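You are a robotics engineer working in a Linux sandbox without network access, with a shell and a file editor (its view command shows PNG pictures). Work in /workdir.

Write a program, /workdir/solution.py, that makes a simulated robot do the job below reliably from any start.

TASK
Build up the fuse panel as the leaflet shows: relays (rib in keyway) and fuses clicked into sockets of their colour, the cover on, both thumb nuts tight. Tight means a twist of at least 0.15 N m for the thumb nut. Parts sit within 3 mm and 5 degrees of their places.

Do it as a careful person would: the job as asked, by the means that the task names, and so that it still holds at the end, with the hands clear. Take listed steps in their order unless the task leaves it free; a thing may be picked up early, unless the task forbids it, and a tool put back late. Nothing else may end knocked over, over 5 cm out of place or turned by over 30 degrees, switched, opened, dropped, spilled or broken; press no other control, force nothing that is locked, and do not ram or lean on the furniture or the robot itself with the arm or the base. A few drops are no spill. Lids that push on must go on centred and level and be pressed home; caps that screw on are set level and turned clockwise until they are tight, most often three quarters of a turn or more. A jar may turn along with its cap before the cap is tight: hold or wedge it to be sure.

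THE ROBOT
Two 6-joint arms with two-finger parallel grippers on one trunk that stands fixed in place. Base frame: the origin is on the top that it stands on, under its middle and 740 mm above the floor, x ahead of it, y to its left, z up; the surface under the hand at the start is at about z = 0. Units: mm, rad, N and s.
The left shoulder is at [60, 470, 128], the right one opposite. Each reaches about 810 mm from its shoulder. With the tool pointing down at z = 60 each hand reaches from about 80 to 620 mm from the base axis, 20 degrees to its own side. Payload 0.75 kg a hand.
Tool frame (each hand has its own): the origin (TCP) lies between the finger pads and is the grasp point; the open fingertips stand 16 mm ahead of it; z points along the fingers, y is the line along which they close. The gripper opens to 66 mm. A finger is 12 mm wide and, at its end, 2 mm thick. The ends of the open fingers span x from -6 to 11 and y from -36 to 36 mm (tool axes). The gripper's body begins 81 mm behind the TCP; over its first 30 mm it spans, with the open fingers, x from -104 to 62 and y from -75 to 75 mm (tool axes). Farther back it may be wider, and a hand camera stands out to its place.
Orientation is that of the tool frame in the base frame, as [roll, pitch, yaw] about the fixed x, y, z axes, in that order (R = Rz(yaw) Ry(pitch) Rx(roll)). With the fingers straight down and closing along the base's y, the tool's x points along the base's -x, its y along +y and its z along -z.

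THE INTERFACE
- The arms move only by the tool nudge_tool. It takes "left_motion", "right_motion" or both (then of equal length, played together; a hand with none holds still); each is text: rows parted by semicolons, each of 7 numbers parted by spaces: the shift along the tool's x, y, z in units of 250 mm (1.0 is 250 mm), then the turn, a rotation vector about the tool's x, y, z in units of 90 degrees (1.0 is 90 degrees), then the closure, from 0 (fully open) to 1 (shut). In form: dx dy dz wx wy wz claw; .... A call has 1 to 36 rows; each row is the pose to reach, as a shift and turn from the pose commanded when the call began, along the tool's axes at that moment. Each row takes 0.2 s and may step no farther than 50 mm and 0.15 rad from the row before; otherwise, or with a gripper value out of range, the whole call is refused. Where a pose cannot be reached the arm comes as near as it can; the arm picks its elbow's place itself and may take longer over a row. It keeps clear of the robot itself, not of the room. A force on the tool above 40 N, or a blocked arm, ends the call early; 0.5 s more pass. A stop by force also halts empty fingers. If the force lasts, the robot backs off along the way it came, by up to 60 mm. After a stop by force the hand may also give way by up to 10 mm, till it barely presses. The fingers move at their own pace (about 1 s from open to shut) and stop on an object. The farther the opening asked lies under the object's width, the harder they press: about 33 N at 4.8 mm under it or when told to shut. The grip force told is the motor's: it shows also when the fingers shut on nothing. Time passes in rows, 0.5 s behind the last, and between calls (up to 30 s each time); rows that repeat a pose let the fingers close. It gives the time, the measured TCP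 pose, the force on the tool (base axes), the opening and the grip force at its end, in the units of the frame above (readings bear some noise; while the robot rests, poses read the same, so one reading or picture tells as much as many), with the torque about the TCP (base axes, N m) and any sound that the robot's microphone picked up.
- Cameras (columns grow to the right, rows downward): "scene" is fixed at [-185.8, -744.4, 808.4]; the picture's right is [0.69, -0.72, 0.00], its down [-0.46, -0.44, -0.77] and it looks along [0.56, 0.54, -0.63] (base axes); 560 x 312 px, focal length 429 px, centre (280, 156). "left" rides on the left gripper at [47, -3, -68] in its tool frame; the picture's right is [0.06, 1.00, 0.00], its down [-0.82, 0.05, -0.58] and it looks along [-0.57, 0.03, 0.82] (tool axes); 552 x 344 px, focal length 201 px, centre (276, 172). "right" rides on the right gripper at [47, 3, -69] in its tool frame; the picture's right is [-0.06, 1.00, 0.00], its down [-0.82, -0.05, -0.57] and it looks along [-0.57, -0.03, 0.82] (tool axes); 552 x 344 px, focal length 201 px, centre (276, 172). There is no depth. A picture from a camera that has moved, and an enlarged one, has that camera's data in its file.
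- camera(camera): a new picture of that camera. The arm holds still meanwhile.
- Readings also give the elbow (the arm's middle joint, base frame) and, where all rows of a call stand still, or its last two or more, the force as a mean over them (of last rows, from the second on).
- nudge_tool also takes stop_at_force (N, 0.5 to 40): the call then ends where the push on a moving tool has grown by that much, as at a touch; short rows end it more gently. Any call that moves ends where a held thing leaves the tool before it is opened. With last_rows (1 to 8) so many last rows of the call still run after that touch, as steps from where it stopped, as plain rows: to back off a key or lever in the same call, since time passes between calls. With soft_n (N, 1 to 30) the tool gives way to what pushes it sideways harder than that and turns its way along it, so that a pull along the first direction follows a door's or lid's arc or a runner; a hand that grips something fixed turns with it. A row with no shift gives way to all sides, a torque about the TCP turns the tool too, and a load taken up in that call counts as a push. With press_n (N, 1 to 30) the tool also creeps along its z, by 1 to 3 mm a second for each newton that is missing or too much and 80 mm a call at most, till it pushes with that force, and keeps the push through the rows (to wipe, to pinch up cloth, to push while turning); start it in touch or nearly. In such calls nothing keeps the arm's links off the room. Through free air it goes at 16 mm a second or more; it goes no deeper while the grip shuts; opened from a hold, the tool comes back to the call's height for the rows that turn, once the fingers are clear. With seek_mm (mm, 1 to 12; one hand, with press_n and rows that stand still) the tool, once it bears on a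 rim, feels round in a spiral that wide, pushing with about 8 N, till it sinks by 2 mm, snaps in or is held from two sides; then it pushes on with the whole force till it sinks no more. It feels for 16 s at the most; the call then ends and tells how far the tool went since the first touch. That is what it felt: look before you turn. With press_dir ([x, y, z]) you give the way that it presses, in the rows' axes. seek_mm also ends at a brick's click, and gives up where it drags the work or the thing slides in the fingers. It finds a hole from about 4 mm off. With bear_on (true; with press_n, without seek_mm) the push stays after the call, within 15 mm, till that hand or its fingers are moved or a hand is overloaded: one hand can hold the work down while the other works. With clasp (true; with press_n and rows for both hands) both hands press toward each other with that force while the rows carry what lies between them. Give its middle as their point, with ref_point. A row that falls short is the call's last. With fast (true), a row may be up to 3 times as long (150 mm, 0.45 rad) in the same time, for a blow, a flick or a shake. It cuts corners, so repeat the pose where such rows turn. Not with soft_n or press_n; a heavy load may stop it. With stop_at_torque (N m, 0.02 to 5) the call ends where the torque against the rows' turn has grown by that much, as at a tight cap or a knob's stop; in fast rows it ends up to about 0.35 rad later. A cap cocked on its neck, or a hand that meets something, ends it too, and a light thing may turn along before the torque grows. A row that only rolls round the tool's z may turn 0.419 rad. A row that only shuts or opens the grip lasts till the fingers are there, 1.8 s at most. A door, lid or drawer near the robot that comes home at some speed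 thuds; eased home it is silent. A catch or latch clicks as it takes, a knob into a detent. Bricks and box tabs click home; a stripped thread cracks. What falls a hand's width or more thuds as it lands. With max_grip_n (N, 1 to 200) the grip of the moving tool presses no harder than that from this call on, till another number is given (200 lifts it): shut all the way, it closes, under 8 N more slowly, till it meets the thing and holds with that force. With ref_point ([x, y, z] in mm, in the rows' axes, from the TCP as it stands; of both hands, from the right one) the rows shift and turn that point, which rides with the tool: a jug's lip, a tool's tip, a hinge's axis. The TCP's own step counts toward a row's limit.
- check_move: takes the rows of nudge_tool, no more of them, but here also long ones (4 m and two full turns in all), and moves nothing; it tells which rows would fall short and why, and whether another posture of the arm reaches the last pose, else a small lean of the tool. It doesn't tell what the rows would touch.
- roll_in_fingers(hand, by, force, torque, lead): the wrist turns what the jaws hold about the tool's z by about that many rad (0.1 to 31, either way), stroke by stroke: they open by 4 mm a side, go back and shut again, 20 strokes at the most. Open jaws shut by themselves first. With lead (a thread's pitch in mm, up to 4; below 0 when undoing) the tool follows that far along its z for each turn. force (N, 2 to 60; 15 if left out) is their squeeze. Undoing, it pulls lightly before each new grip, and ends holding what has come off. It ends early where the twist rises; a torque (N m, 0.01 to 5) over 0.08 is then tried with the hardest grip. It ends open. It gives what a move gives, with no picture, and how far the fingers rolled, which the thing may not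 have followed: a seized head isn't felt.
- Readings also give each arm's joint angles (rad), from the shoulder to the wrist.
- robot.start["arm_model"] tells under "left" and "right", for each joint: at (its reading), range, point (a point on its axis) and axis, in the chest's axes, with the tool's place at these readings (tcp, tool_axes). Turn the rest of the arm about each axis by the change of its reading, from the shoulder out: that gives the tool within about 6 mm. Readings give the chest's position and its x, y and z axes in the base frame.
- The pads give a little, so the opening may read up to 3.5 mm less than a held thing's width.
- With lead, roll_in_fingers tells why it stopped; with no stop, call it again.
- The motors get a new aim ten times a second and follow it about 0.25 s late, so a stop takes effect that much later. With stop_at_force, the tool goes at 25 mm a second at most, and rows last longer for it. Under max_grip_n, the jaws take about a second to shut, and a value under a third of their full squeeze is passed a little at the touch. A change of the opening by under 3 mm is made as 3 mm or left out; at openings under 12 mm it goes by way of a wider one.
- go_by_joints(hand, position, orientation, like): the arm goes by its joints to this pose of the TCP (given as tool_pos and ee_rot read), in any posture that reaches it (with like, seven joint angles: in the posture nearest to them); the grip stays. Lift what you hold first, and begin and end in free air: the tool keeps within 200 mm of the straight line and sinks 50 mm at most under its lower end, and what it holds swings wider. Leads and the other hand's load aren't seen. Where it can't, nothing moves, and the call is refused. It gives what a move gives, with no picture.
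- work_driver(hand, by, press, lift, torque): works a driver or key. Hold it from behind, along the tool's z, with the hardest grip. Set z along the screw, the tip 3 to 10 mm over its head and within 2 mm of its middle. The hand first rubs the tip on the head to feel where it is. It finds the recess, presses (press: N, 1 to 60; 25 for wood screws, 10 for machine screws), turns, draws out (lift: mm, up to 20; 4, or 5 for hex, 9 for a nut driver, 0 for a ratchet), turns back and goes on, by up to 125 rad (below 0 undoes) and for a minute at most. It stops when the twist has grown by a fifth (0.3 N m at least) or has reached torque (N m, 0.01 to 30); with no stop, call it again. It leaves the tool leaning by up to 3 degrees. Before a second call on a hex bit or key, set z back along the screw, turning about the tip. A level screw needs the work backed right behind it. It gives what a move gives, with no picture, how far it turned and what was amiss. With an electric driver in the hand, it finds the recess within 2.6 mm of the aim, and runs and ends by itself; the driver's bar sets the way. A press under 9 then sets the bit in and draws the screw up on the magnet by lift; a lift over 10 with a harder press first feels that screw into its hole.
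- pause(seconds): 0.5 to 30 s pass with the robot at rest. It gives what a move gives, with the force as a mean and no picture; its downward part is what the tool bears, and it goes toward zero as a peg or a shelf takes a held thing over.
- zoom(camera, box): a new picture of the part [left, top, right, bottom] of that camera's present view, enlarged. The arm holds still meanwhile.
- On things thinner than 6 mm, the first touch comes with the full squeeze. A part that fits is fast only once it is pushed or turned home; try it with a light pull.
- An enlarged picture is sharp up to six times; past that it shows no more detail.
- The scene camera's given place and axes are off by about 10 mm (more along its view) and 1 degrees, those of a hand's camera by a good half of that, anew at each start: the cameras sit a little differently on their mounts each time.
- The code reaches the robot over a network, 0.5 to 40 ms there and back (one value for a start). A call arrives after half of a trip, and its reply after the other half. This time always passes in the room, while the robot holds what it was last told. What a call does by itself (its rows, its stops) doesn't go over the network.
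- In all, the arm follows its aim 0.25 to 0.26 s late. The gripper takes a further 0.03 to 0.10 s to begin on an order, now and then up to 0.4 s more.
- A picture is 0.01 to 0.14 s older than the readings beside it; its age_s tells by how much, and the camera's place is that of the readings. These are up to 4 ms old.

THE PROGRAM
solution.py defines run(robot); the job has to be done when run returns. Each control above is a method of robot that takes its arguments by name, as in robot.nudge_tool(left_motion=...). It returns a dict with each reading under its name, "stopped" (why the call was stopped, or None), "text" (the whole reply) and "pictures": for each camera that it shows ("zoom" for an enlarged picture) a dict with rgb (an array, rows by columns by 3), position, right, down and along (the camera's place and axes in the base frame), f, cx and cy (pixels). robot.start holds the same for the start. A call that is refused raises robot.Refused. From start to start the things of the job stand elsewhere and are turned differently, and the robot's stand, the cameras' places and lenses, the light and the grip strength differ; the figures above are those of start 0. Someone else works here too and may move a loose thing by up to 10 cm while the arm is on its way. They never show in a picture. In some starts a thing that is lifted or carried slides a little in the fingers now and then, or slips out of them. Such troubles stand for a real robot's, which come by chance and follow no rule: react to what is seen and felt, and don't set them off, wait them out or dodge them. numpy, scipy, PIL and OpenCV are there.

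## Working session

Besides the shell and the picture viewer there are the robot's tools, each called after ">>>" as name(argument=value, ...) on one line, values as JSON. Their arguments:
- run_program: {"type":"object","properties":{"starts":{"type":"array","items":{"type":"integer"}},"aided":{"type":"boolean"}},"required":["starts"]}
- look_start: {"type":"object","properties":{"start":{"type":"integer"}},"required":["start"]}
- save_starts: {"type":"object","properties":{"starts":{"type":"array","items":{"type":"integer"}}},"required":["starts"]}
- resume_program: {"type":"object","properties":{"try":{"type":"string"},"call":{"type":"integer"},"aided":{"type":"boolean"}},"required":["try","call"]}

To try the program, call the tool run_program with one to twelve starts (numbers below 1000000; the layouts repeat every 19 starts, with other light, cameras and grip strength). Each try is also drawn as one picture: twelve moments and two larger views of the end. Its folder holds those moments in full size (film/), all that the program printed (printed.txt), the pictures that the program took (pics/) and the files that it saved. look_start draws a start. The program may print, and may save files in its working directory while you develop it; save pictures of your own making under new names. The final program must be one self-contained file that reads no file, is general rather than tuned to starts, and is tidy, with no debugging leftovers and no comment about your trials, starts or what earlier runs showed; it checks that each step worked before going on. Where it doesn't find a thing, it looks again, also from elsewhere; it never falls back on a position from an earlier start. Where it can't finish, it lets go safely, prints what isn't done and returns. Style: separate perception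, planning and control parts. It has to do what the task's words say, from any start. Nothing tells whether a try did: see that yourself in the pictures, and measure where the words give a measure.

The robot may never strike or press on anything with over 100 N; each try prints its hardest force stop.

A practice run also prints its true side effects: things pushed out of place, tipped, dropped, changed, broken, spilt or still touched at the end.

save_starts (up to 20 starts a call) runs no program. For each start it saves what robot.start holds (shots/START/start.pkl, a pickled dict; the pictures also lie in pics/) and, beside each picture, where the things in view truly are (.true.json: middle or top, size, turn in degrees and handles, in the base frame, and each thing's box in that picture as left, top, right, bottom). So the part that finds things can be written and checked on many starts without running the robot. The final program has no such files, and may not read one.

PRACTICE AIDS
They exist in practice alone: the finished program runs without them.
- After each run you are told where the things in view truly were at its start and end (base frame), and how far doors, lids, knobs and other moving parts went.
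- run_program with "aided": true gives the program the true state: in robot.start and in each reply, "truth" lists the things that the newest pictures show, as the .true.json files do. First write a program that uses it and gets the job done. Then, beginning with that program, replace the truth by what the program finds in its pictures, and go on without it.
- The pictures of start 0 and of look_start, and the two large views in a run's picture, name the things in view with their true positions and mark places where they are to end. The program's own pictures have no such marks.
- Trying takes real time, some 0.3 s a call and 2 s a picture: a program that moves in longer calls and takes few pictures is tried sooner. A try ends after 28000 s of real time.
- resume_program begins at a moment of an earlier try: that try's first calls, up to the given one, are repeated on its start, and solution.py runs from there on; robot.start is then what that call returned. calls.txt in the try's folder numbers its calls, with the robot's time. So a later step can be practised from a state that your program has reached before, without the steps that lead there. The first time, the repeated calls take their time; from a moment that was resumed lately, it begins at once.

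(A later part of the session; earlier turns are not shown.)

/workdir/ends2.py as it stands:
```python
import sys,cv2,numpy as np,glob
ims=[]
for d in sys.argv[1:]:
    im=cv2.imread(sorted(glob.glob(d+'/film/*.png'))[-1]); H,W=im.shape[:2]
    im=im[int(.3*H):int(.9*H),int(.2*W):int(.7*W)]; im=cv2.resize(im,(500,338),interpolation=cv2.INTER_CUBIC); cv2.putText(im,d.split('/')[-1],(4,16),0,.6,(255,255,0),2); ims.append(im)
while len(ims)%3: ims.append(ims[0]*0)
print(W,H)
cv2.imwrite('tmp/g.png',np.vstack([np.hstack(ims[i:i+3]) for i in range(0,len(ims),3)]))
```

>>> run_program(starts=[117,118,119,120,121,128,129], aided=false)

```text
start 117: the program ran to its end; ended at 2081 s after 1492 calls; force stops 1, the hardest at 40 N; side effects: none; picture: runs/045_start117/film.png
truly, at the start (base frame, mm): panel cover middle [273.0, -434.0, 29.0], turned 90.0 degrees; blue relay middle [89.0, 333.0, 14.0], turned -43.0 degrees; white relay middle [386.0, 368.0, 14.0], turned 172.0 degrees; purple relay middle [558.0, 230.0, 14.0], turned 166.0 degrees; white relay middle [354.0, 109.0, 14.0], turned 82.0 degrees; blue relay middle [363.0, 415.0, 14.0], turned 137.0 degrees; green blade fuse middle [535.0, 349.0, 5.0], turned -115.0 degrees; yellow blade fuse middle [113.0, 135.0, 5.0], turned 100.0 degrees; red blade fuse middle [413.0, 126.0, 5.0], turned -127.0 degrees; yellow blade fuse middle [454.0, 259.0, 5.0], turned -44.0 degrees; orange blade fuse middle [101.0, -78.0, 5.0], turned 97.0 degrees; blue blade fuse middle [409.0, 39.0, 5.0], turned 54.0 degrees; orange blade fuse middle [220.0, 429.0, 5.0], turned 165.0 degrees; blue blade fuse middle [134.0, 2.0, 5.0], turned -58.0 degrees; yellow blade fuse middle [420.0, 201.0, 5.0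], turned -2.0 degrees; green blade fuse middle [524.0, 294.0, 5.0], turned -173.0 degrees
truly, at the end (base frame, mm): panel cover middle [275.0, -51.0, 59.0], turned 90.0 degrees; blue relay middle [314.0, -139.0, 41.0], turned -90.0 degrees; white relay middle [314.0, -6.0, 41.0], turned -90.0 degrees; purple relay middle [314.0, -50.0, 41.0], turned -90.0 degrees; white relay middle [314.0, -94.0, 41.0], turned -90.0 degrees; blue relay middle [314.0, 39.0, 41.0], turned -90.0 degrees; green blade fuse middle [226.0, -69.0, 38.0], turned 90.0 degrees; yellow blade fuse middle [264.0, 5.0, 39.0], turned 90.0 degrees; red blade fuse middle [226.0, -106.0, 39.0], turned 90.0 degrees; yellow blade fuse middle [264.0, -69.0, 38.0], turned 90.0 degrees; orange blade fuse middle [226.0, 43.0, 39.0], turned 90.0 degrees; blue blade fuse middle [226.0, 6.0, 39.0], turned 90.0 degrees; orange blade fuse middle [264.0, -106.0, 39.0], turned 90.0 degrees; blue blade fuse middle [264.0, -143.0, 38.0], turned 90.0 degrees; yellow blade fuse middle [226.0, -32.0, 39.0], turned 90.0 degrees; green blade fuse middle [264.0, 43.0, 39.0], turned 90.0 degrees
The fuse panel is built up.

start 118: the program ran to its end; ended at 2238 s after 1688 calls; force stops 0; side effects: none; picture: runs/045_start118/film.png
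truly, at the start (base frame, mm): panel cover middle [374.0, -475.0, 29.0], turned 4.0 degrees; blue relay middle [593.0, 381.0, 14.0], turned 138.0 degrees; purple relay middle [402.0, 422.0, 14.0], turned 56.0 degrees; white relay middle [575.0, 284.0, 14.0], turned 151.0 degrees; green blade fuse middle [508.0, 181.0, 5.0], turned -43.0 degrees; yellow blade fuse middle [397.0, 275.0, 5.0], turned 26.0 degrees; red blade fuse middle [394.0, -180.0, 5.0], turned 158.0 degrees; yellow blade fuse middle [446.0, 217.0, 5.0], turned 33.0 degrees; orange blade fuse middle [433.0, -39.0, 5.0], turned -85.0 degrees; blue blade fuse middle [612.0, 194.0, 5.0], turned 139.0 degrees; blue blade fuse middle [425.0, -103.0, 5.0], turned -25.0 degrees; yellow blade fuse middle [149.0, -39.0, 5.0], turned 89.0 degrees; green blade fuse middle [158.0, 35.0, 5.0], turned 76.0 degrees; red blade fuse middle [424.0, 144.0, 5.0], turned -159.0 degrees; green blade fuse middle [338.0, 396.0, 5.0], turned -146.0 degrees; thumb nut middle [153.0, -219.0, 8.0], turned 12.0 degrees
truly, at the end (base frame, mm): panel cover middle [275.0, -51.0, 59.0], turned 90.0 degrees; blue relay middle [314.0, 39.0, 41.0], turned -90.0 degrees; white relay middle [314.0, -94.0, 41.0], turned -90.0 degrees; purple relay middle [314.0, -50.0, 41.0], turned -90.0 degrees; white relay middle [314.0, -5.0, 41.0], turned -90.0 degrees; blue relay middle [314.0, -139.0, 42.0], turned -90.0 degrees; green blade fuse middle [226.0, -68.0, 39.0], turned 90.0 degrees; yellow blade fuse middle [226.0, -32.0, 39.0], turned -90.0 degrees; red blade fuse middle [226.0, -106.0, 39.0], turned 90.0 degrees; yellow blade fuse middle [264.0, 6.0, 39.0], turned 90.0 degrees; orange blade fuse middle [264.0, -105.0,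 39.0], turned 90.0 degrees; blue blade fuse middle [226.0, 5.0, 38.0], turned 90.0 degrees; orange blade fuse middle [226.0, 42.0, 39.0], turned 90.0 degrees; blue blade fuse middle [264.0, -143.0, 39.0], turned 90.0 degrees; green blade fuse middle [264.0, 43.0, 38.0], turned 90.0 degrees; red blade fuse middle [264.0, -32.0, 39.0], turned 90.0 degrees
The fuse panel is built up.

start 119: the program ran to its end; ended at 2209 s after 1618 calls; force stops 0; side effects: none; picture: runs/045_start119/film.png
truly, at the start (base frame, mm): panel cover middle [451.0, -484.0, 29.0], turned -176.0 degrees; blue relay middle [87.0, 109.0, 14.0], turned 133.0 degrees; white relay middle [242.0, 115.0, 15.0], turned 166.0 degrees; purple relay middle [451.0, 154.0, 14.0], turned -135.0 degrees; white relay middle [532.0, 232.0, 14.0], turned 173.0 degrees; blue relay middle [130.0, 298.0, 14.0], turned 17.0 degrees; green blade fuse middle [525.0, 383.0, 5.0], turned 67.0 degrees; yellow blade fuse middle [329.0, 440.0, 5.0], turned 111.0 degrees; yellow blade fuse middle [320.0, 282.0, 5.0], turned 178.0 degrees; orange blade fuse middle [102.0, 44.0, 5.0], turned 112.0 degrees; blue blade fuse middle [188.0, 101.0, 5.0], turned 122.0 degrees; orange blade fuse middle [15.0, 180.0, 5.0], turned 150.0 degrees; blue blade fuse middle [186.0, 178.0, 5.0], turned 142.0 degrees; yellow blade fuse middle [456.0, 254.0, 5.0], turned -98.0 degrees; green blade fuse middle [428.0, -32.0, 5.0], turned -121.0 degrees; red blade fuse middle [601.0, 307.0, 5.0], turned 34.0 degrees
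truly, at the end (base frame, mm): panel cover middle [274.0, -51.0, 59.0], turned -90.0 degrees; blue relay middle [314.0, -139.0, 42.0], turned -90.0 degrees; white relay middle [314.0, -6.0, 41.0], turned -90.0 degrees; purple relay middle [314.0, -50.0, 42.0], turned -90.0 degrees; white relay middle [314.0, -95.0, 42.0], turned -90.0 degrees; blue relay middle [314.0, 39.0, 42.0], turned -90.0 degrees; yellow blade fuse middle [264.0, -69.0, 39.0], turned 90.0 degrees; yellow blade fuse middle [226.0, -32.0, 39.0], turned -90.0 degrees; blue blade fuse middle [226.0, 6.0, 38.0], turned 90.0 degrees; orange blade fuse middle [226.0, 42.0, 39.0], turned 90.0 degrees; yellow blade fuse middle [264.0, 6.0, 39.0], turned 90.0 degrees; green blade fuse middle [226.0, -142.0, 39.0], turned 90.0 degrees; red blade fuse middle [264.0, -32.0, 38.0], turned 90.0 degrees; green blade fuse middle [264.0, 43.0, 39.0], turned 90.0 degrees; thumb nut middle [275.0, 74.0, 77.0], turned -125.0 degrees; thumb nut middle [275.0, -174.0, 77.0], turned -23.0 degrees
Trouble: the blue relay does not lie as expected.
Trouble: the fingers missed the white relay.
The fuse panel is built up.

start 120: the program ran to its end; ended at 2525 s after 2001 calls; force stops 0; side effects: none; picture: runs/045_start120/film.png
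truly, at the start (base frame, mm): panel cover middle [422.0, -480.0, 29.0], turned -164.0 degrees; blue relay middle [296.0, 376.0, 14.0], turned -143.0 degrees; white relay middle [431.0, 207.0, 14.0], turned 102.0 degrees; purple relay middle [450.0, 26.0, 14.0], turned 79.0 degrees; white relay middle [651.0, 211.0, 14.0], turned -115.0 degrees; blue relay middle [72.0, 130.0, 14.0], turned -146.0 degrees; green blade fuse middle [427.0, 161.0, 5.0], turned 178.0 degrees; yellow blade fuse middle [231.0, 62.0, 5.0], turned 138.0 degrees; red blade fuse middle [558.0, 196.0, 5.0], turned -107.0 degrees; yellow blade fuse middle [140.0, -104.0, 5.0], turned -165.0 degrees; orange blade fuse middle [406.0, 374.0, 5.0], turned 51.0 degrees; blue blade fuse middle [59.0, 246.0, 5.0], turned -62.0 degrees; orange blade fuse middle [423.0, 87.0, 5.0], turned 18.0 degrees; blue blade fuse middle [84.0, 20.0, 5.0], turned -125.0 degrees; yellow blade fuse middle [143.0, 294.0, 5.0], turned -15.0 degrees; green blade fuse middle [158.0, 27.0, 5.0], turned 162.0 degrees
truly, at the end (base frame, mm): panel cover middle [275.0, -99.0, 59.0], turned -90.0 degrees; blue relay middle [314.0, -189.0, 41.0], turned -90.0 degrees; white relay middle [314.0, -144.0, 41.0], turned -90.0 degrees; purple relay middle [314.0, -100.0, 41.0], turned -90.0 degrees; white relay middle [314.0, -56.0, 42.0], turned -90.0 degrees; blue relay middle [314.0, -11.0, 41.0], turned -90.0 degrees; green blade fuse middle [226.0, -119.0, 39.0], turned 90.0 degrees; red blade fuse middle [264.0, -82.0, 39.0], turned 90.0 degrees; yellow blade fuse middle [264.0, -119.0, 39.0], turned 90.0 degrees; orange blade fuse middle [226.0, -8.0, 38.0], turned 90.0 degrees; orange blade fuse middle [264.0,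 -156.0, 39.0], turned 90.0 degrees; blue blade fuse middle [226.0, -44.0, 39.0], turned 90.0 degrees; yellow blade fuse middle [264.0, -45.0, 39.0], turned 90.0 degrees; red blade fuse middle [226.0, -156.0, 39.0], turned 90.0 degrees; green blade fuse middle [264.0, -7.0, 39.0], turned 90.0 degrees; thumb nut middle [275.0, 24.0, 77.0], turned 122.0 degrees
Trouble: the white relay does not lie as expected.
Trouble: the right thumb nut is not tight yet.
The fuse panel is built up.

start 121: the program ran to its end; ended at 1696 s after 1286 calls; force stops 4, the hardest at 45 N; side effects: none; picture: runs/045_start121/film.png
truly, at the start (base frame, mm): panel cover middle [331.0, -376.0, 29.0], turned -168.0 degrees; blue relay middle [518.0, 247.0, 14.0], turned 101.0 degrees; white relay middle [494.0, 399.0, 14.0], turned -54.0 degrees; purple relay middle [476.0, 15.0, 14.0], turned -37.0 degrees; white relay middle [369.0, 396.0, 14.0], turned 45.0 degrees; blue relay middle [62.0, 293.0, 14.0], turned -21.0 degrees; green blade fuse middle [290.0, 105.0, 10.0], turned 78.0 degrees; yellow blade fuse middle [110.0, 7.0, 5.0], turned -99.0 degrees; red blade fuse middle [123.0, -77.0, 5.0], turned -153.0 degrees; yellow blade fuse middle [429.0, 114.0, 5.0], turned 49.0 degrees; orange blade fuse middle [283.0, 416.0, 5.0], turned 145.0 degrees; blue blade fuse middle [436.0, -56.0, 5.0], turned 58.0 degrees; orange blade fuse middle [149.0, 87.0, 5.0], turned 45.0 degrees; blue blade fuse middle [40.0, 146.0, 5.0], turned 141.0 degrees; yellow blade fuse middle [258.0, 119.0, 5.0], turned -112.0 degrees; green blade fuse middle [207.0, 438.0, 5.0], turned -56.0 degrees
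truly, at the end (base frame, mm): panel cover middle [331.0, -376.0, 29.0], turned -168.0 degrees; blue relay middle [314.0, 39.0, 41.0], turned -90.0 degrees; white relay middle [314.0, -95.0, 42.0], turned -90.0 degrees; purple relay middle [314.0, -50.0, 41.0], turned -90.0 degrees; white relay middle [146.0, -47.0, 18.0], turned 70.0 degrees; blue relay middle [314.0, -139.0, 42.0], turned -90.0 degrees; green blade fuse middle [290.0, 105.0, 10.0], turned 78.0 degrees; yellow blade fuse middle [116.0, 17.0, 5.0], turned -90.0 degrees; red blade fuse middle [474.0, 2.0, 5.0], turned -30.0 degrees; yellow blade fuse middle [429.0, 114.0, 5.0], turned 49.0 degrees; orange blade fuse middle [283.0, 416.0, 5.0], turned 145.0 degrees; blue blade fuse middle [436.0, -56.0, 5.0], turned 58.0 degrees; orange blade fuse middle [149.0, 87.0, 5.0], turned 45.0 degrees; blue blade fuse middle [40.0, 146.0, 5.0], turned 141.0 degrees; yellow blade fuse middle [258.0, 119.0, 5.0], turned -112.0 degrees; green blade fuse middle [207.0, 438.0, 5.0], turned -56.0 degrees
Trouble: the blue relay in row 1, place 1 from the right did not click.
Trouble: the blue relay in row 1, place 1 from the right did not click.
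Trouble: the blue relay in row 1, place 1 from the right has to be put in again.
Trouble: the rib of the blue relay is on another side.
Trouble: the white relay does not lie as expected.
Trouble: the white relay slipped from the fingers.
Trouble: the blue relay does not lie as expected.
Trouble: the fingers missed the blue relay.
Trouble: the white relay does not lie as expected.
Not done: white relay in row 1, place 4 from the right; blue fuse in row 2, place 1 from the right; orange fuse in row 2, place 2 from the right; yellow fuse in row 2, place 3 from the right; red fuse in row 2, place 4 from the right; yellow fuse in row 2, place 5 from the right; green fuse in row 2, place 6 from the right; green fuse in row 3, place 1 from the right; red fuse in row 3, place 2 from the right; green fuse in row 3, place 3 from the right; yellow fuse in row 3, place 4 from the right; blue fuse in row 3, place 5 from the right; orange fuse in row 3, place 6 from the right; cover; right thumb nut; left thumb nut.

start 128: the program ran to its end; ended at 2276 s after 1694 calls; force stops 0; side effects: none; picture: runs/045_start128/film.png
truly, at the start (base frame, mm): panel cover middle [293.0, -562.0, 29.0], turned 41.0 degrees; blue relay middle [501.0, 219.0, 14.0], turned -55.0 degrees; white relay middle [255.0, 58.0, 15.0], turned 1.0 degrees; purple relay middle [358.0, 322.0, 14.0], turned 146.0 degrees; white relay middle [434.0, 372.0, 14.0], turned -124.0 degrees; blue relay middle [108.0, 84.0, 14.0], turned -56.0 degrees; green blade fuse middle [282.0, 433.0, 5.0], turned -49.0 degrees; yellow blade fuse middle [59.0, 319.0, 5.0], turned 133.0 degrees; orange blade fuse middle [226.0, 403.0, 5.0], turned -16.0 degrees; blue blade fuse middle [114.0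, -91.0, 5.0], turned 118.0 degrees; orange blade fuse middle [330.0, -188.0, 5.0], turned -122.0 degrees; blue blade fuse middle [371.0, 200.0, 5.0], turned 105.0 degrees; yellow blade fuse middle [221.0, 326.0, 5.0], turned 3.0 degrees; green blade fuse middle [364.0, -105.0, 5.0], turned 58.0 degrees; red blade fuse middle [379.0, 100.0, 5.0], turned -19.0 degrees; green blade fuse middle [391.0, -44.0, 5.0], turned 0.0 degrees
truly, at the end (base frame, mm): panel cover middle [225.0, -100.0, 59.0], turned 90.0 degrees; blue relay middle [264.0, -189.0, 41.0], turned -90.0 degrees; white relay middle [264.0, -56.0, 42.0], turned -90.0 degrees; purple relay middle [264.0, -100.0, 42.0], turned -90.0 degrees; white relay middle [264.0, -145.0, 42.0], turned -90.0 degrees; blue relay middle [264.0, -11.0, 42.0], turned -90.0 degrees; green blade fuse middle [176.0, -193.0, 39.0], turned 90.0 degrees; orange blade fuse middle [176.0, -7.0, 39.0], turned -90.0 degrees; blue blade fuse middle [176.0, -45.0, 39.0], turned -90.0 degrees; orange blade fuse middle [214.0, -155.0, 39.0], turned 90.0 degrees; blue blade fuse middle [214.0, -193.0, 39.0], turned 90.0 degrees; yellow blade fuse middle [214.0, -45.0, 39.0], turned -90.0 degrees; green blade fuse middle [176.0, -119.0, 39.0], turned 90.0 degrees; red blade fuse middle [214.0, -81.0, 39.0], turned 90.0 degrees; green blade fuse middle [214.0, -7.0, 39.0], turned 90.0 degrees; thumb nut middle [225.0, 24.0, 77.0], turned -147.0 degrees
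Trouble: the rib of the purple relay is on another side.
Trouble: the fingers missed the purple relay.
Trouble: the white relay does not lie as expected.
The fuse panel is built up.

start 129: the program ran to its end; ended at 2441 s after 1699 calls; force stops 0; side effects: none; picture: runs/045_start129/film.png
truly, at the start (base frame, mm): panel cover middle [456.0, -461.0, 29.0], turned 26.0 degrees; blue relay middle [87.0, -35.0, 14.0], turned -137.0 degrees; white relay middle [414.0, 221.0, 14.0], turned 130.0 degrees; purple relay middle [248.0, 447.0, 14.0], turned -152.0 degrees; white relay middle [530.0, 200.0, 14.0], turned -15.0 degrees; blue relay middle [92.0, 331.0, 14.0], turned 162.0 degrees; green blade fuse middle [120.0, 186.0, 5.0], turned 33.0 degrees; yellow blade fuse middle [309.0, 109.0, 5.0], turned -65.0 degrees; red blade fuse middle [421.0, -114.0, 5.0], turned 146.0 degrees; yellow blade fuse middle [452.0, 92.0, 5.0], turned -105.0 degrees; orange blade fuse middle [442.0, 162.0, 5.0], turned 15.0 degrees; blue blade fuse middle [47.0, 244.0, 5.0], turned -23.0 degrees; orange blade fuse middle [76.0, 39.0, 5.0], turned -16.0 degrees; blue blade fuse middle [181.0, -96.0, 5.0], turned 173.0 degrees; yellow blade fuse middle [156.0, 26.0, 5.0], turned 133.0 degrees; green blade fuse middle [253.0, 141.0, 25.0], turned 90.0 degrees
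truly, at the end (base frame, mm): panel cover middle [274.0, -51.0, 59.0], turned 90.0 degrees; blue relay middle [314.0, 39.0, 41.0], turned -90.0 degrees; white relay middle [314.0, -94.0, 41.0], turned -90.0 degrees; purple relay middle [314.0, -50.0, 41.0], turned -90.0 degrees; white relay middle [314.0, -6.0, 42.0], turned -90.0 degrees; blue relay middle [315.0, -139.0, 41.0], turned -90.0 degrees; yellow blade fuse middle [226.0, -31.0, 39.0], turned 90.0 degrees; red blade fuse middle [226.0, -105.0, 39.0], turned 90.0 degrees; yellow blade fuse middle [264.0, 5.0, 38.0], turned 90.0 degrees; orange blade fuse middle [264.0, -106.0, 39.0], turned 90.0 degrees; blue blade fuse middle [264.0, -143.0, 39.0], turned 90.0 degrees; orange blade fuse middle [226.0, 43.0, 39.0], turned 90.0 degrees; blue blade fuse middle [226.0, 6.0, 39.0], turned 90.0 degrees; green blade fuse middle [264.0, 42.0, 38.0], turned -90.0 degrees; green blade fuse middle [226.0, -143.0, 39.0], turned 90.0 degrees; thumb nut middle [275.0, 74.0, 77.0], turned 5.0 degrees
Trouble: the fingers missed the blue relay.
Trouble: the fingers missed the blue relay.
Trouble: the green fuse slipped from the fingers.
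Trouble: the green fuse slipped from the fingers.
Trouble: the green fuse slipped from the fingers.
The fuse panel is built up.
```

View /workdir/runs/045_start121/film.png

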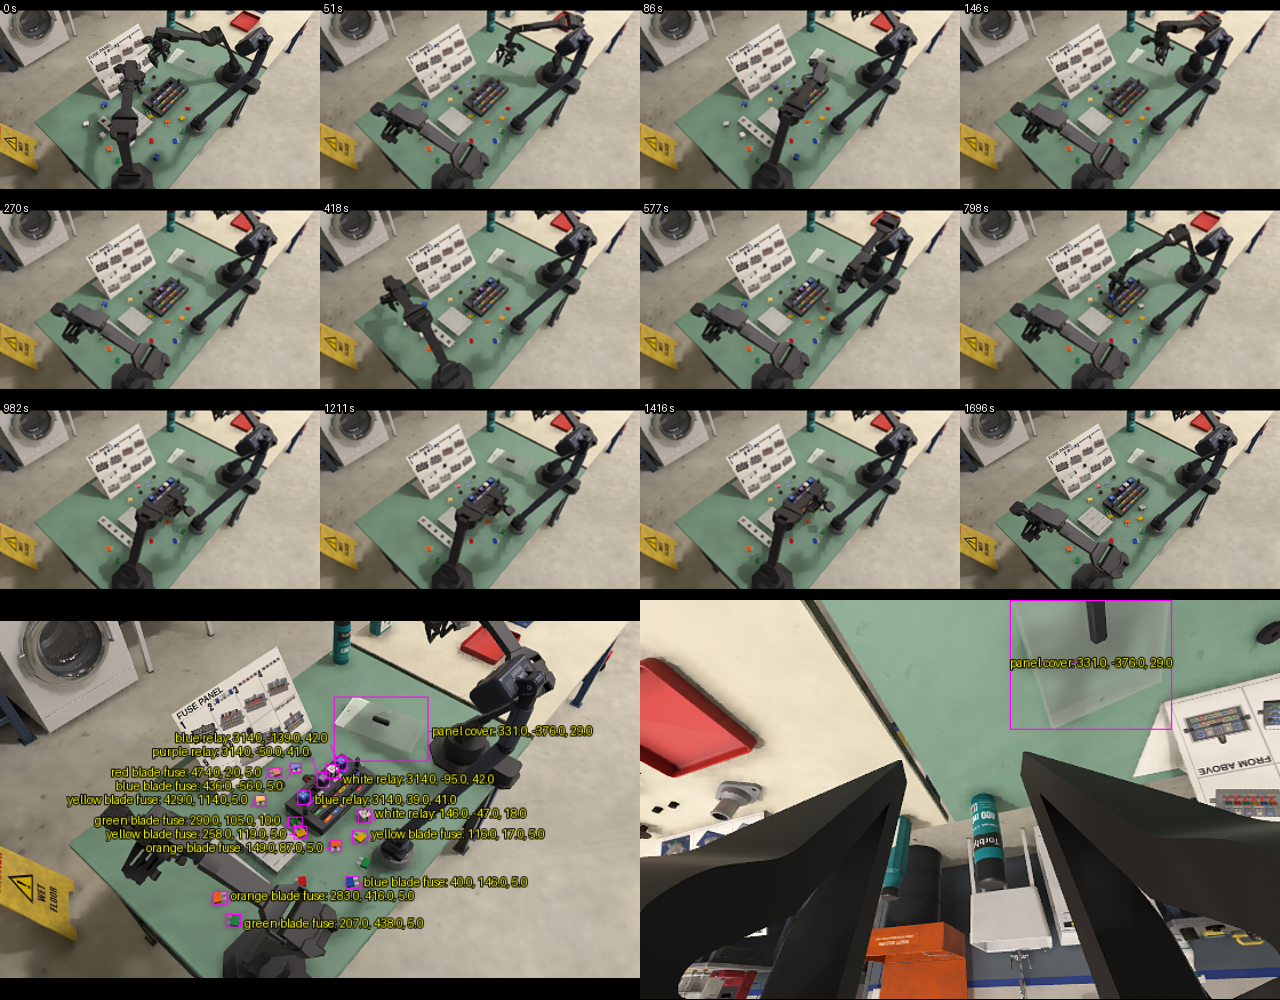

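```bash
cd /workdir; python3 ends2.py runs/045_start117 runs/045_start118 runs/045_start119 runs/045_start120 runs/045_start128 runs/045_start129; sed -n 1985,2448p solution.py
```

```text
640 400
# ======================================================================================

SURVEY_TARGETS = np.array([(110, 20), (330, 60), (550, 130), (590, 400), (340, 480), (330, 270), (120, 250),
                           (110, -200), (330, -200), (520, -170), (560, -480), (330, -480)])
MOST_ACTIONS, MOST_TROUBLES = 220, 45
TIGHT = 0.28


class Job:
    def __init__(self, robot):
        self.robot = robot
        self.arms = [Arm(robot, "left"), Arm(robot, "right")]
        self.calibration = Calibration(self.arms)
        self.scene = Scene()
        self.busy = None
        self.actions = self.troubles = 0
        self.doubts = []

    # ---- getting about

    def other(self, arm):
        return self.arms[1 - self.arms.index(arm)]

    def obstacles(self, arm, without=()):
        """What the arm has to keep clear of, once the other one is parked."""
        other = self.other(arm)
        posture = other.home if other is self.busy else other.q
        return Obstacles(self.scene.boxes(without) + arm_boxes(other.chain, posture, other.width))

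    def travel(self, arm, q):
        """Take the arm to joint angles by a free route; the other arm is parked first."""
        if self.busy is not arm:
            if self.busy is not None:
                self.park(self.busy)
            self.busy = arm
        for _ in range(3):
            path = route(arm.chain, arm.q, q, self.obstacles(arm), arm.hand)
            if path is None:
                raise Blocked("there is no free way for the arm")
            arm.resync()
            if arm.follow(path):
                return
        raise Blocked("the arm was held up")

    def hover(self, arm, tool):
        """Go to above a pose, and remember it if the arm cannot get there."""
        try:
            self.travel(arm, arm.chain.joints(shifted(tool, HOVER * Z)))
        except Blocked:
            self.scene.failed_tools.append(tool)
            raise

    def park(self, arm):
        self.busy = arm
        self.travel(arm, arm.home)
        self.busy = None

    def look_from(self, arm, postures, clearance=25):
        """Go to the first of the postures that is clear; False if there is none."""
        obstacles, hand = self.obstacles(arm), arm.hand
        for q in postures:
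            if room(arm.chain, q, obstacles, hand) >= clearance:
                self.travel(arm, q)
                arm.wait()
                return True
        return False

    # ---- calibration

    def read_fingertips(self, arm):
        view = arm.view(apply(arm.pose, fingertip_outline(arm.width)[0]), 14, hide_fingers=False)
        fit = fit_fingertips(view)
        if fit.share > 0.8:
            self.calibration.add(arm, view, fit, of_panel=False)
        return fit.share > 0.8

    def read_labels(self, arm):
        """Fit the panel in the arm's present view and feed the calibration; False if it does not show."""
        if self.scene.panel is None:
            view = arm.view()
            ahead = frame(p=view.on_level(view.size * [0.5, 0.2], PANEL_HEIGHT))
            guess = search_panel(view, ahead, 200, deg(np.arange(-24, 25, 4)))
        else:
            view = arm.view(apply(self.scene.panel, LABEL_OUTLINE[0]), 15)
            guess = search_panel(view, self.scene.panel, 60, deg(np.arange(-9, 10, 3)))
        if guess is None:
            return False
        fit = fit_labels([view], guess, (4, 3, 1.5, 1, 0.6))
        if fit.matched < 160 or fit.share < 0.5:
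            return False
        self.calibration.add(arm, view, fit)
        self.scene.panel = self.calibration.panel
        return True

    def find_panel(self):
        for x, y in ((260, -20), (260, -170), (260, 130), (160, -20), (360, -20)):
            for arm in reversed(self.arms):
                postures = viewpoints(arm, [x, y, PANEL_HEIGHT], (270, 230), -arm.sign * deg([0, 40]))
                if self.look_from(arm, postures) and self.read_labels(arm):
                    return
        raise Trouble("the panel was not found")

    def calibrate(self):
        for arm in reversed(self.arms):
            self.park(arm)
        self.find_panel()
        for arm in reversed(self.arms):
            labels, fingertips = 0, 0
            for q in calibration_postures(arm, self.scene.panel, self.obstacles(arm)):
                labels += self.look_from(arm, [q]) and self.read_labels(arm)
                if labels > 3 and fingertips < 2:
                    fingertips += self.read_fingertips(arm)
            if labels < 5:
                raise Trouble(f"the {arm.side} camera could not be calibrated")

    # ---- looking for things

    def survey(self):
        """Look the whole table over; the places looked at differ a little each time."""
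        views, stray = [], np.random.default_rng(self.actions).uniform(-50, 50, 2) * (self.scene.table is not None)
        for arm in self.arms:
            for x, y in SURVEY_TARGETS + stray:
                if (y > self.scene.panel[1, 3]) == (arm.sign > 0):
                    if self.look_from(arm, viewpoints(arm, [x, y, 0], (380, 320, 260), deg([0, 20, -20, 180]))):
                        views += arm.panorama()
        self.scene.survey(views)

    def get_bearings(self):
        self.calibrate()
        self.survey()

    def look_at(self, point, distances, headings):
        """Bring a camera over a point, if possible that of the nearer arm; returns the arm."""
        for arm in sorted(self.arms, key=lambda arm: norm(arm.chain.shoulder - point) - 120 * (arm is self.busy)):
            if self.look_from(arm, viewpoints(arm, point, distances, headings)):
                if arm.width < 20:
                    arm.grip(45)
                return arm
        raise Trouble("there is no place to look from")

    def inspect(self, point):
        """Take a close look at the things near a point, and look around if one of them has gone."""
        scene, point = self.scene, np.r_[point[:2], 10.0]
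        missing = scene.missing(scene.things).total()
        arm = self.look_at(point, (190, 230, 160, 280), deg(np.arange(0, 360, 60) + 23 * self.troubles))
        scene.update([arm.view(point, 75)], close=True)
        if scene.missing(scene.things).total() > missing:
            self.troubles += 0.5
            self.look_around(point)
        for thing in scene.things:
            thing.checked |= norm(thing.place[:2] - point[:2]) < 25

    def look_around(self, point):
        """Look for missing things in the wider surroundings of a point."""
        for heading in deg([0, 180, 90]):
            arm = self.look_at(np.r_[point[:2], 0], (350, 300, 260), heading + deg([0, 25, -25, 50, -50]))
            self.scene.update(arm.panorama())
            if not self.scene.missing(self.scene.things):
                return

    def clear_up(self, point):
        """Find out what has changed around a point."""
        self.inspect(point)
        if self.scene.missing(self.scene.things):
            self.look_around(point)

    # ---- handling loose things

    def planner(self, thing, *gone):
        return MovePlanner(thing, {arm: self.obstacles(arm, (thing, *gone)) for arm in self.arms}, self.scene)

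    def approach(self, arm, thing, tool, opening):
        """Hover over a tool pose (in the thing's frame) and measure the thing anew; returns the pose to go to."""
        self.hover(arm, thing.pose @ tool)
        arm.grip(opening)
        again = find_again(arm.view(thing.place, thing.kind.radius + 20), thing)
        if again is None:
            self.scene.failed_tools.append(thing.pose @ tool)
            self.scene.things.remove(thing)
            raise Trouble(f"the {thing} does not lie as expected", thing.place)
        turned, thing.pose = gap(again.pose, thing.pose)[1] > 1, again.pose
        if turned:
            raise Trouble(f"the rib of the {thing} is on another side")
        return thing.pose @ tool

    def take(self, move):
        thing, arm = move.thing, move.arm
        tool = self.approach(arm, thing, move.hold.tool, move.opening)
        above = shifted(tool, (thing.top - apply(tool, TIP)[2] + 6) * Z)
        arm.line(above)
        arm.settle(above, 1.2, 3)
        arm.line(tool, 10)
        if arm.settle(tool) < 3.0:
            arm.grip(0)
        if not -3.5 < arm.width - move.hold.width < 1.5:
            self.scene.failed_tools.append(tool)
            arm.grip(move.opening)
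            raise Trouble(f"the fingers missed the {thing}", thing.place)
        self.scene.things.remove(thing)
        arm.load = Thing(thing.kind, thing.colour, inv(move.hold.tool))
        if move.support is not None:
            self.draw_out(arm, move.support)
        arm.line(shifted(tool, HOVER * Z))

    def draw_out(self, arm, support):
        """Draw the load up out of a rack, in which it may sit tight, while the other hand holds the rack down."""
        helper = self.busy = self.other(arm)
        grasp = arm.pose
        try:
            helper.grip(0)
            self.hover(helper, support)
            helper.line(shifted(support, -4 * Z), 8)
            helper.press(helper.pose, -30 * Z)
            if not arm.work_loose():
                raise Trouble(f"the {arm.load} is stuck in its rack", arm.pose[:3, 3])
        except Trouble:
            self.scene.failed_tools.append(grasp)
            arm.relax()
            arm.grip(45)
            raise
        finally:
            self.attempt(helper.rise, HOVER)
            self.attempt(self.park, helper)
            self.busy = arm

    def lay(self, arm, pose):
        """Lay the load down at a pose."""
        load, tool = arm.load, pose @ inv(arm.load.pose)
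        self.hover(arm, tool)
        arm.line(shifted(tool, 7 * Z))
        arm.settle(shifted(tool, 6 * Z), 1.5, 3)
        if not arm.touching:
            arm.line(shifted(tool, 0.8 * Z), 8)
        arm.grip(arm.width + 12)
        load.pose, load.checked = pose, True
        self.scene.things.append(load)
        arm.line(shifted(tool, HOVER * Z))

    def put_away(self, arm):
        """Lay the load down on any free patch of the table, much as it is held."""
        pose = free_place(arm, self.obstacles(arm), self.scene)
        self.lay(arm, pose)
        self.scene.things[-1].checked = False

    def slide(self, thing, arm, tool, shift):
        """Drag a thing along the table with the shut fingertips on its top."""
        tool = self.approach(arm, thing, inv(thing.pose) @ tool, 30)
        arm.grip(0)
        arm.line(shifted(tool, 8 * Z))
        arm.settle(shifted(tool, 7 * Z), 1.0)
        arm.line(tool, 8)
        arm.press(arm.pose, -6 * Z)
        arm.drag(shift, -6 * Z)
        arm.relax()
        arm.rise(HOVER)
        thing.pose = shifted(thing.pose, shift)
        self.inspect(thing.place)

    def free(self, thing):
        """Work toward a thing that the fingers cannot get at: take a neighbour away, or slide the thing out."""
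        self.troubles += 1
        for other in self.scene.neighbours(thing):
            if self.planner(thing, other).takes(carrying_holds(thing)):
                if not other.checked:
                    return self.inspect(other.place)
                if move := self.planner(other).into_the_open():
                    self.take(move)
                    return self.lay(move.arm, move.goal)
        way = self.planner(thing).drag()
        if way is None:
            raise Trouble(f"the {thing} cannot be reached", thing.place)
        self.slide(thing, *way)

    # ---- fitting things to the panel

    def line_up(self, arm, seat):
        """Measure, over a seat, how the load sits in the fingers; returns the seat as this camera sees it."""
        load, scene = arm.load, self.scene
        corners = apply(inv(arm.mount @ twist(arm.mount_error)) @ load.pose, load.kind.body)
        box, views = arm.lens.box_around(corners, 14), []
        for by in ((-14, 6, HOVER), (7, -6, 34), (0, 0, 26)):
            arm.line(shifted(seat, by) @ inv(load.pose))
            views.append(arm.picture(box))
        grip = HandFit(views, load)
        if grip.share < 0.35:
            raise Trouble(f"the {load} does not show in the fingers")
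        load.pose = grip.pose
        view = arm.view(seat[:3, 3], 75)
        hidden = [Thing(load.kind, load.colour, view.tool @ load.pose)] + scene.fitted()
        view = view.without([thing.hulls(1.5)[0] for thing in hidden])
        fit = fit_labels([view], scene.panel, (3, 2, 1, 0.6), np.diag([6, 6, 10] + [4e5] * 3))
        return fit.pose @ inv(scene.panel) @ seat if fit.matched > 25 and fit.share > 0.45 else seat

    def offer(self, arm, seat, engage):
        """Bring the load over a seat and try a few times to engage it there. What cannot be lifted off again is engaged."""
        self.hover(arm, shifted(seat, RUN_UP + 20 * Z * (arm.load.kind is COVER)) @ inv(arm.load.pose))
        for _ in range(3):
            if engage(Fitting(arm, self.line_up(arm, seat))) or not arm.rise(20, 4.0):
                return
            self.troubles += 0.5
        self.scene.failed_tools.append(seat @ inv(arm.load.pose))
        raise Trouble(f"the {arm.load} does not go into its place")

    def insert(self, move):
        arm, socket = move.arm, move.place
        arm.heard.clear()
        self.offer(arm, move.goal, Fitting.push_in)
        socket.filled, socket.fast, socket.presses = True, arm.clicked, 0
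        arm.grip(move.hold.width + 4)
        arm.rise(30)

    def press_home(self, socket):
        """Press on the part in a socket with the shut fingertips till it clicks."""
        scene = self.scene
        top = apply(scene.panel, socket.middle + (socket.kind.size[2] / 2 + socket.started) * Z)
        ways = touches(top, {arm: self.obstacles(arm) for arm in self.arms}, 0.15)
        if not ways or socket.presses == 2:
            scene.count_as_loose(socket)
            raise Trouble(f"the {socket} has to be put in again")
        _, arm, tool = min(ways, key=lambda way: way[0] + norm(way[1].chain.shoulder - top) / 60 + scene.distrust(way[2])
                           + 0.2 * abs(way[1].chain.joints(way[2]) - way[1].q).sum())
        socket.presses += 1
        arm.grip(0)
        self.travel(arm, arm.chain.joints(shifted(tool, 19 * Z)))
        depth = arm.click(tool)
        socket.fast, socket.filled = arm.clicked, arm.clicked or depth < arm.NOTHING_THERE
        arm.line(shifted(tool, 29 * Z))
        if not socket.filled:
            raise Trouble(f"the {socket} is not in its socket", top)
        if not socket.fast:
            scene.failed_tools.append(tool)
            raise Trouble(f"the {socket} did not click")

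    def put_cover_on(self, move):
        self.offer(move.arm, move.goal, Fitting.lower_onto_studs)
        move.place.filled = move.place.fast = True
        move.arm.grip(move.hold.width + 20)
        move.arm.rise(HOVER)

    def screw_on(self, move):
        arm, grip = move.arm, move.arm.load.pose
        wound_back = lambda seat: abs(arm.chain.joints(seat @ inv(grip))[5] + arm.STROKE / 2)
        seat = min(move.place.seats(self.scene.panel), key=wound_back)
        try:
            self.offer(arm, shifted(seat, move.place.started * Z), Fitting.start_thread)
        finally:
            move.place.filled = arm.load is None  # a nut that has left the fingers may sit on the stud
        move.place.filled = True
        self.run_down(arm, move.place)

    def run_down(self, arm, place):
        """With the fingers around a nut on its stud, turn it stroke by stroke until it is tight."""
        over = shifted(place.seats(self.scene.panel)[0], 3.5 * Z) @ FITTING_HOLDS[NUT][0].tool
        wound_back = np.r_[arm.chain.joints(over)[:5], -arm.STROKE / 2]
        for _ in range(14):
            arm.grip(38)
            arm.roll(wound_back[5] - arm.q[5], 0 * Z)
            arm.settle(arm.chain.tool(wound_back))
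            arm.grip(0, 15)
            place.filled = arm.width > 15
            place.fast = place.filled and not arm.roll(arm.STROKE, -4 * Z, stop_at_torque=0.1) and arm.withstands(TIGHT)
            if place.fast or not place.filled:
                break
        arm.grip(38)
        arm.rise(HOVER)
        if not place.filled:
            raise Trouble(f"the {place} is not on its stud", over[:3, 3])
        if not place.fast:
            raise Trouble(f"the {place} is not tight yet")

    def tighten(self, place):
        """Go back to a nut that sits loose on its stud, and turn it tight."""
        nut = Thing(NUT, place.colour, shifted(place.seats(self.scene.panel)[0], 3.5 * Z))
        move = cheapest(self.planner(nut).takes(FITTING_HOLDS[NUT]))
        if move is None:
            raise Trouble(f"the {place} cannot be reached")
        arm, tool = move.arm, nut.pose @ move.hold.tool
        self.hover(arm, tool)
        arm.grip(move.opening)
        arm.line(tool, 10)
        self.run_down(arm, place)

    # ---- what to do next

    def effort(self, thing, places):
        planner = self.planner(thing)
        move = planner.straight_in([place for place in places if place.suits(thing)])
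        if move:
            return move.cost - thing.checked
        return 20 + min([take.cost for take in planner.takes(carrying_holds(thing))], default=20) - thing.checked

    def fetch(self, places):
        """Bring the handiest thing one move nearer to one of the places."""
        things = [thing for thing in self.scene.things if any(place.suits(thing) for place in places)]
        if not things:
            self.troubles += 6
            return self.survey()
        thing = min(things, key=lambda thing: self.effort(thing, places))
        if not thing.checked:
            return self.inspect(thing.place)
        planner, places = self.planner(thing), [place for place in places if place.suits(thing)]
        move = planner.best_move(places)
        if move is None:
            return self.free(thing)
        self.take(move)
        if move.place is None:
            return self.lay(move.arm, move.goal)
        {COVER: self.put_cover_on, NUT: self.screw_on}.get(thing.kind, self.insert)(move)

    def advance(self, step):
        """Do the next thing toward a step of the leaflet."""
        loose = [place for place in step if place.filled and not place.fast]
        if self.busy and self.busy.load:
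            self.put_away(self.busy)
        elif self.doubts:
            self.clear_up(self.doubts.pop())
        elif loose:
            (self.tighten if loose[0].kind is NUT else self.press_home)(loose[0])
        else:
            self.fetch([place for place in step if not place.filled])

    def attempt(self, action, *arguments):
        """Carry out an action; after a trouble, get the hand clear and note where things may have changed.

        A picture from which nothing can be reckoned counts as a trouble too.
        """
        while True:
            try:
                return action(*arguments)
            except (Trouble, ValueError, cv2.error) as trouble:
                print(f"Trouble: {trouble}.")
                self.troubles += 1
                if getattr(trouble, "place", None) is not None:
                    self.doubts.append(trouble.place)
                if self.busy is None or action == self.busy.rise:
                    return
                action, arguments = self.busy.rise, [HOVER]

    def build(self):
        """Go through the leaflet's steps in their order, as far as possible."""
        for step in self.scene.steps:
            while not all(place.fast for place in step):
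                if self.troubles > MOST_TROUBLES or self.actions > MOST_ACTIONS:
                    return
                self.actions += 1
                self.attempt(self.advance, step)

    def finish(self):
        """Let go, take the hands clear, and tell what is left to do."""
        if self.busy and self.busy.load:
            self.attempt(self.put_away, self.busy)
        if self.busy:
            self.attempt(self.park, self.busy)
        left = [str(place) for place in self.scene.places if not place.fast]
        print("Not done: " + "; ".join(left) + "." if left else "The fuse panel is built up.")


def run(robot):
    job = Job(robot)
    while job.scene.table is None and job.troubles < 3:
        job.attempt(job.get_bearings)
    if job.scene.table is not None:
        job.build()
    job.finish()
```

View /workdir/tmp/g.png

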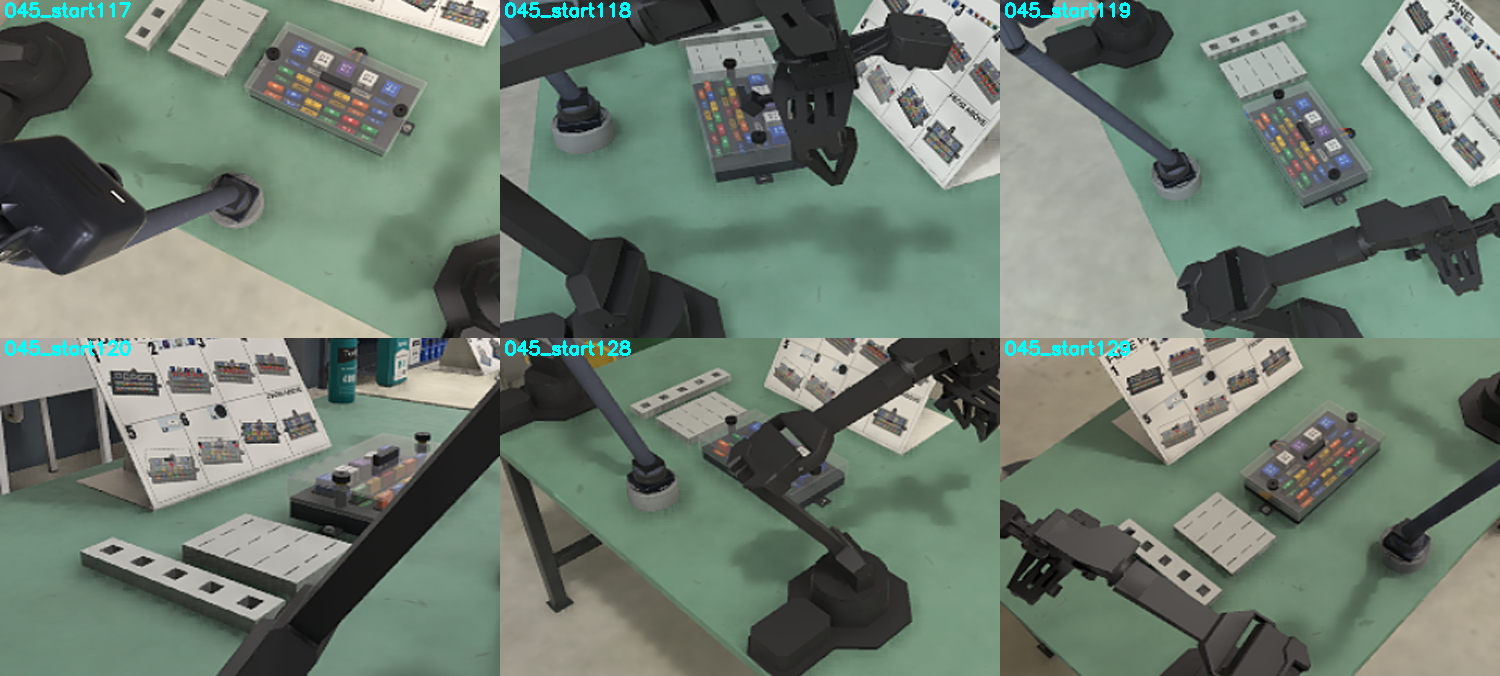

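```bash
cd /workdir; ls src; wc -l src/*; ls runs/045_start121/pics | wc -l; ls runs/045_start121/pics | tail -8; grep -v -E " (nudge_tool|zoom|go_by_joints|pause)$" runs/045_start121/calls.txt | head -30; cat old/dev_wrapper.py; cat cfg.py
```

```text
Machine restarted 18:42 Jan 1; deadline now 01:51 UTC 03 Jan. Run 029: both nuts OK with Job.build
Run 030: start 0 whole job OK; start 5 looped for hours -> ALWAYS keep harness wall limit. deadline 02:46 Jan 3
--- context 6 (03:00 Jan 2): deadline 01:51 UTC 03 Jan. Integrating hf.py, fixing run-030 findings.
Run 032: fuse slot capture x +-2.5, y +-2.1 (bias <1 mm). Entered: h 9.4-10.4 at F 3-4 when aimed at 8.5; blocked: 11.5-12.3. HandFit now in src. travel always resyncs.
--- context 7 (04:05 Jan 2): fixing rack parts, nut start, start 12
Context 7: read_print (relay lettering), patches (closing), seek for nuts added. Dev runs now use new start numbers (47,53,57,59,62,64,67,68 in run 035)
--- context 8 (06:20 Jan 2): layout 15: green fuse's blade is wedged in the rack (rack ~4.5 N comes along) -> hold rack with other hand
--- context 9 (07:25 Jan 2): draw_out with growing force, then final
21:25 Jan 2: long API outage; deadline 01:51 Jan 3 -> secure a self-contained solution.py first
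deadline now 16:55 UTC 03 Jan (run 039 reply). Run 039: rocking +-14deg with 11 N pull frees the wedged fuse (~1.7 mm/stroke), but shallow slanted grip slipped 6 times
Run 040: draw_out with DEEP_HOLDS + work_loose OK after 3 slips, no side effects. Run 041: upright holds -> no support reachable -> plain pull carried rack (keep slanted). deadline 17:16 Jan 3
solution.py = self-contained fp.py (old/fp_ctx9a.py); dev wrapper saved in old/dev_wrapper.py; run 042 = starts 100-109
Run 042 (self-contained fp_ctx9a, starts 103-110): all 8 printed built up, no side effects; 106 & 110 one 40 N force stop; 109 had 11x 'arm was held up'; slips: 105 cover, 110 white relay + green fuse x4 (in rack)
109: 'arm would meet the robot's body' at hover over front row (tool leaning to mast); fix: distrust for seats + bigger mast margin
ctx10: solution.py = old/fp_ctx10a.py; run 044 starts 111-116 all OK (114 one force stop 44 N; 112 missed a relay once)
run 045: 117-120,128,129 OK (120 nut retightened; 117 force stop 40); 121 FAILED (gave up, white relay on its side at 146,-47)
1_geometry.py
2_shapes.py
3_control.py
4_perception.py
5_scene.py
6_planning.py
7_moves.py
8_job.py
   123 src/1_geometry.py
   224 src/2_shapes.py
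   368 src/3_control.py
   724 src/4_perception.py
   127 src/5_scene.py
   152 src/6_planning.py
   262 src/7_moves.py
   468 src/8_job.py
  2448 total
282
917_zoom.json
917_zoom.png
937_zoom.json
937_zoom.png
955_zoom.json
955_zoom.png
980_zoom.json
980_zoom.png
import sys; sys.path.insert(0,'/workdir')
from h import run
import json,sys
json.dump({'state':sys.argv[1],'do':sys.argv[2]},open('/workdir/tmp/cfg.json','w'))
```

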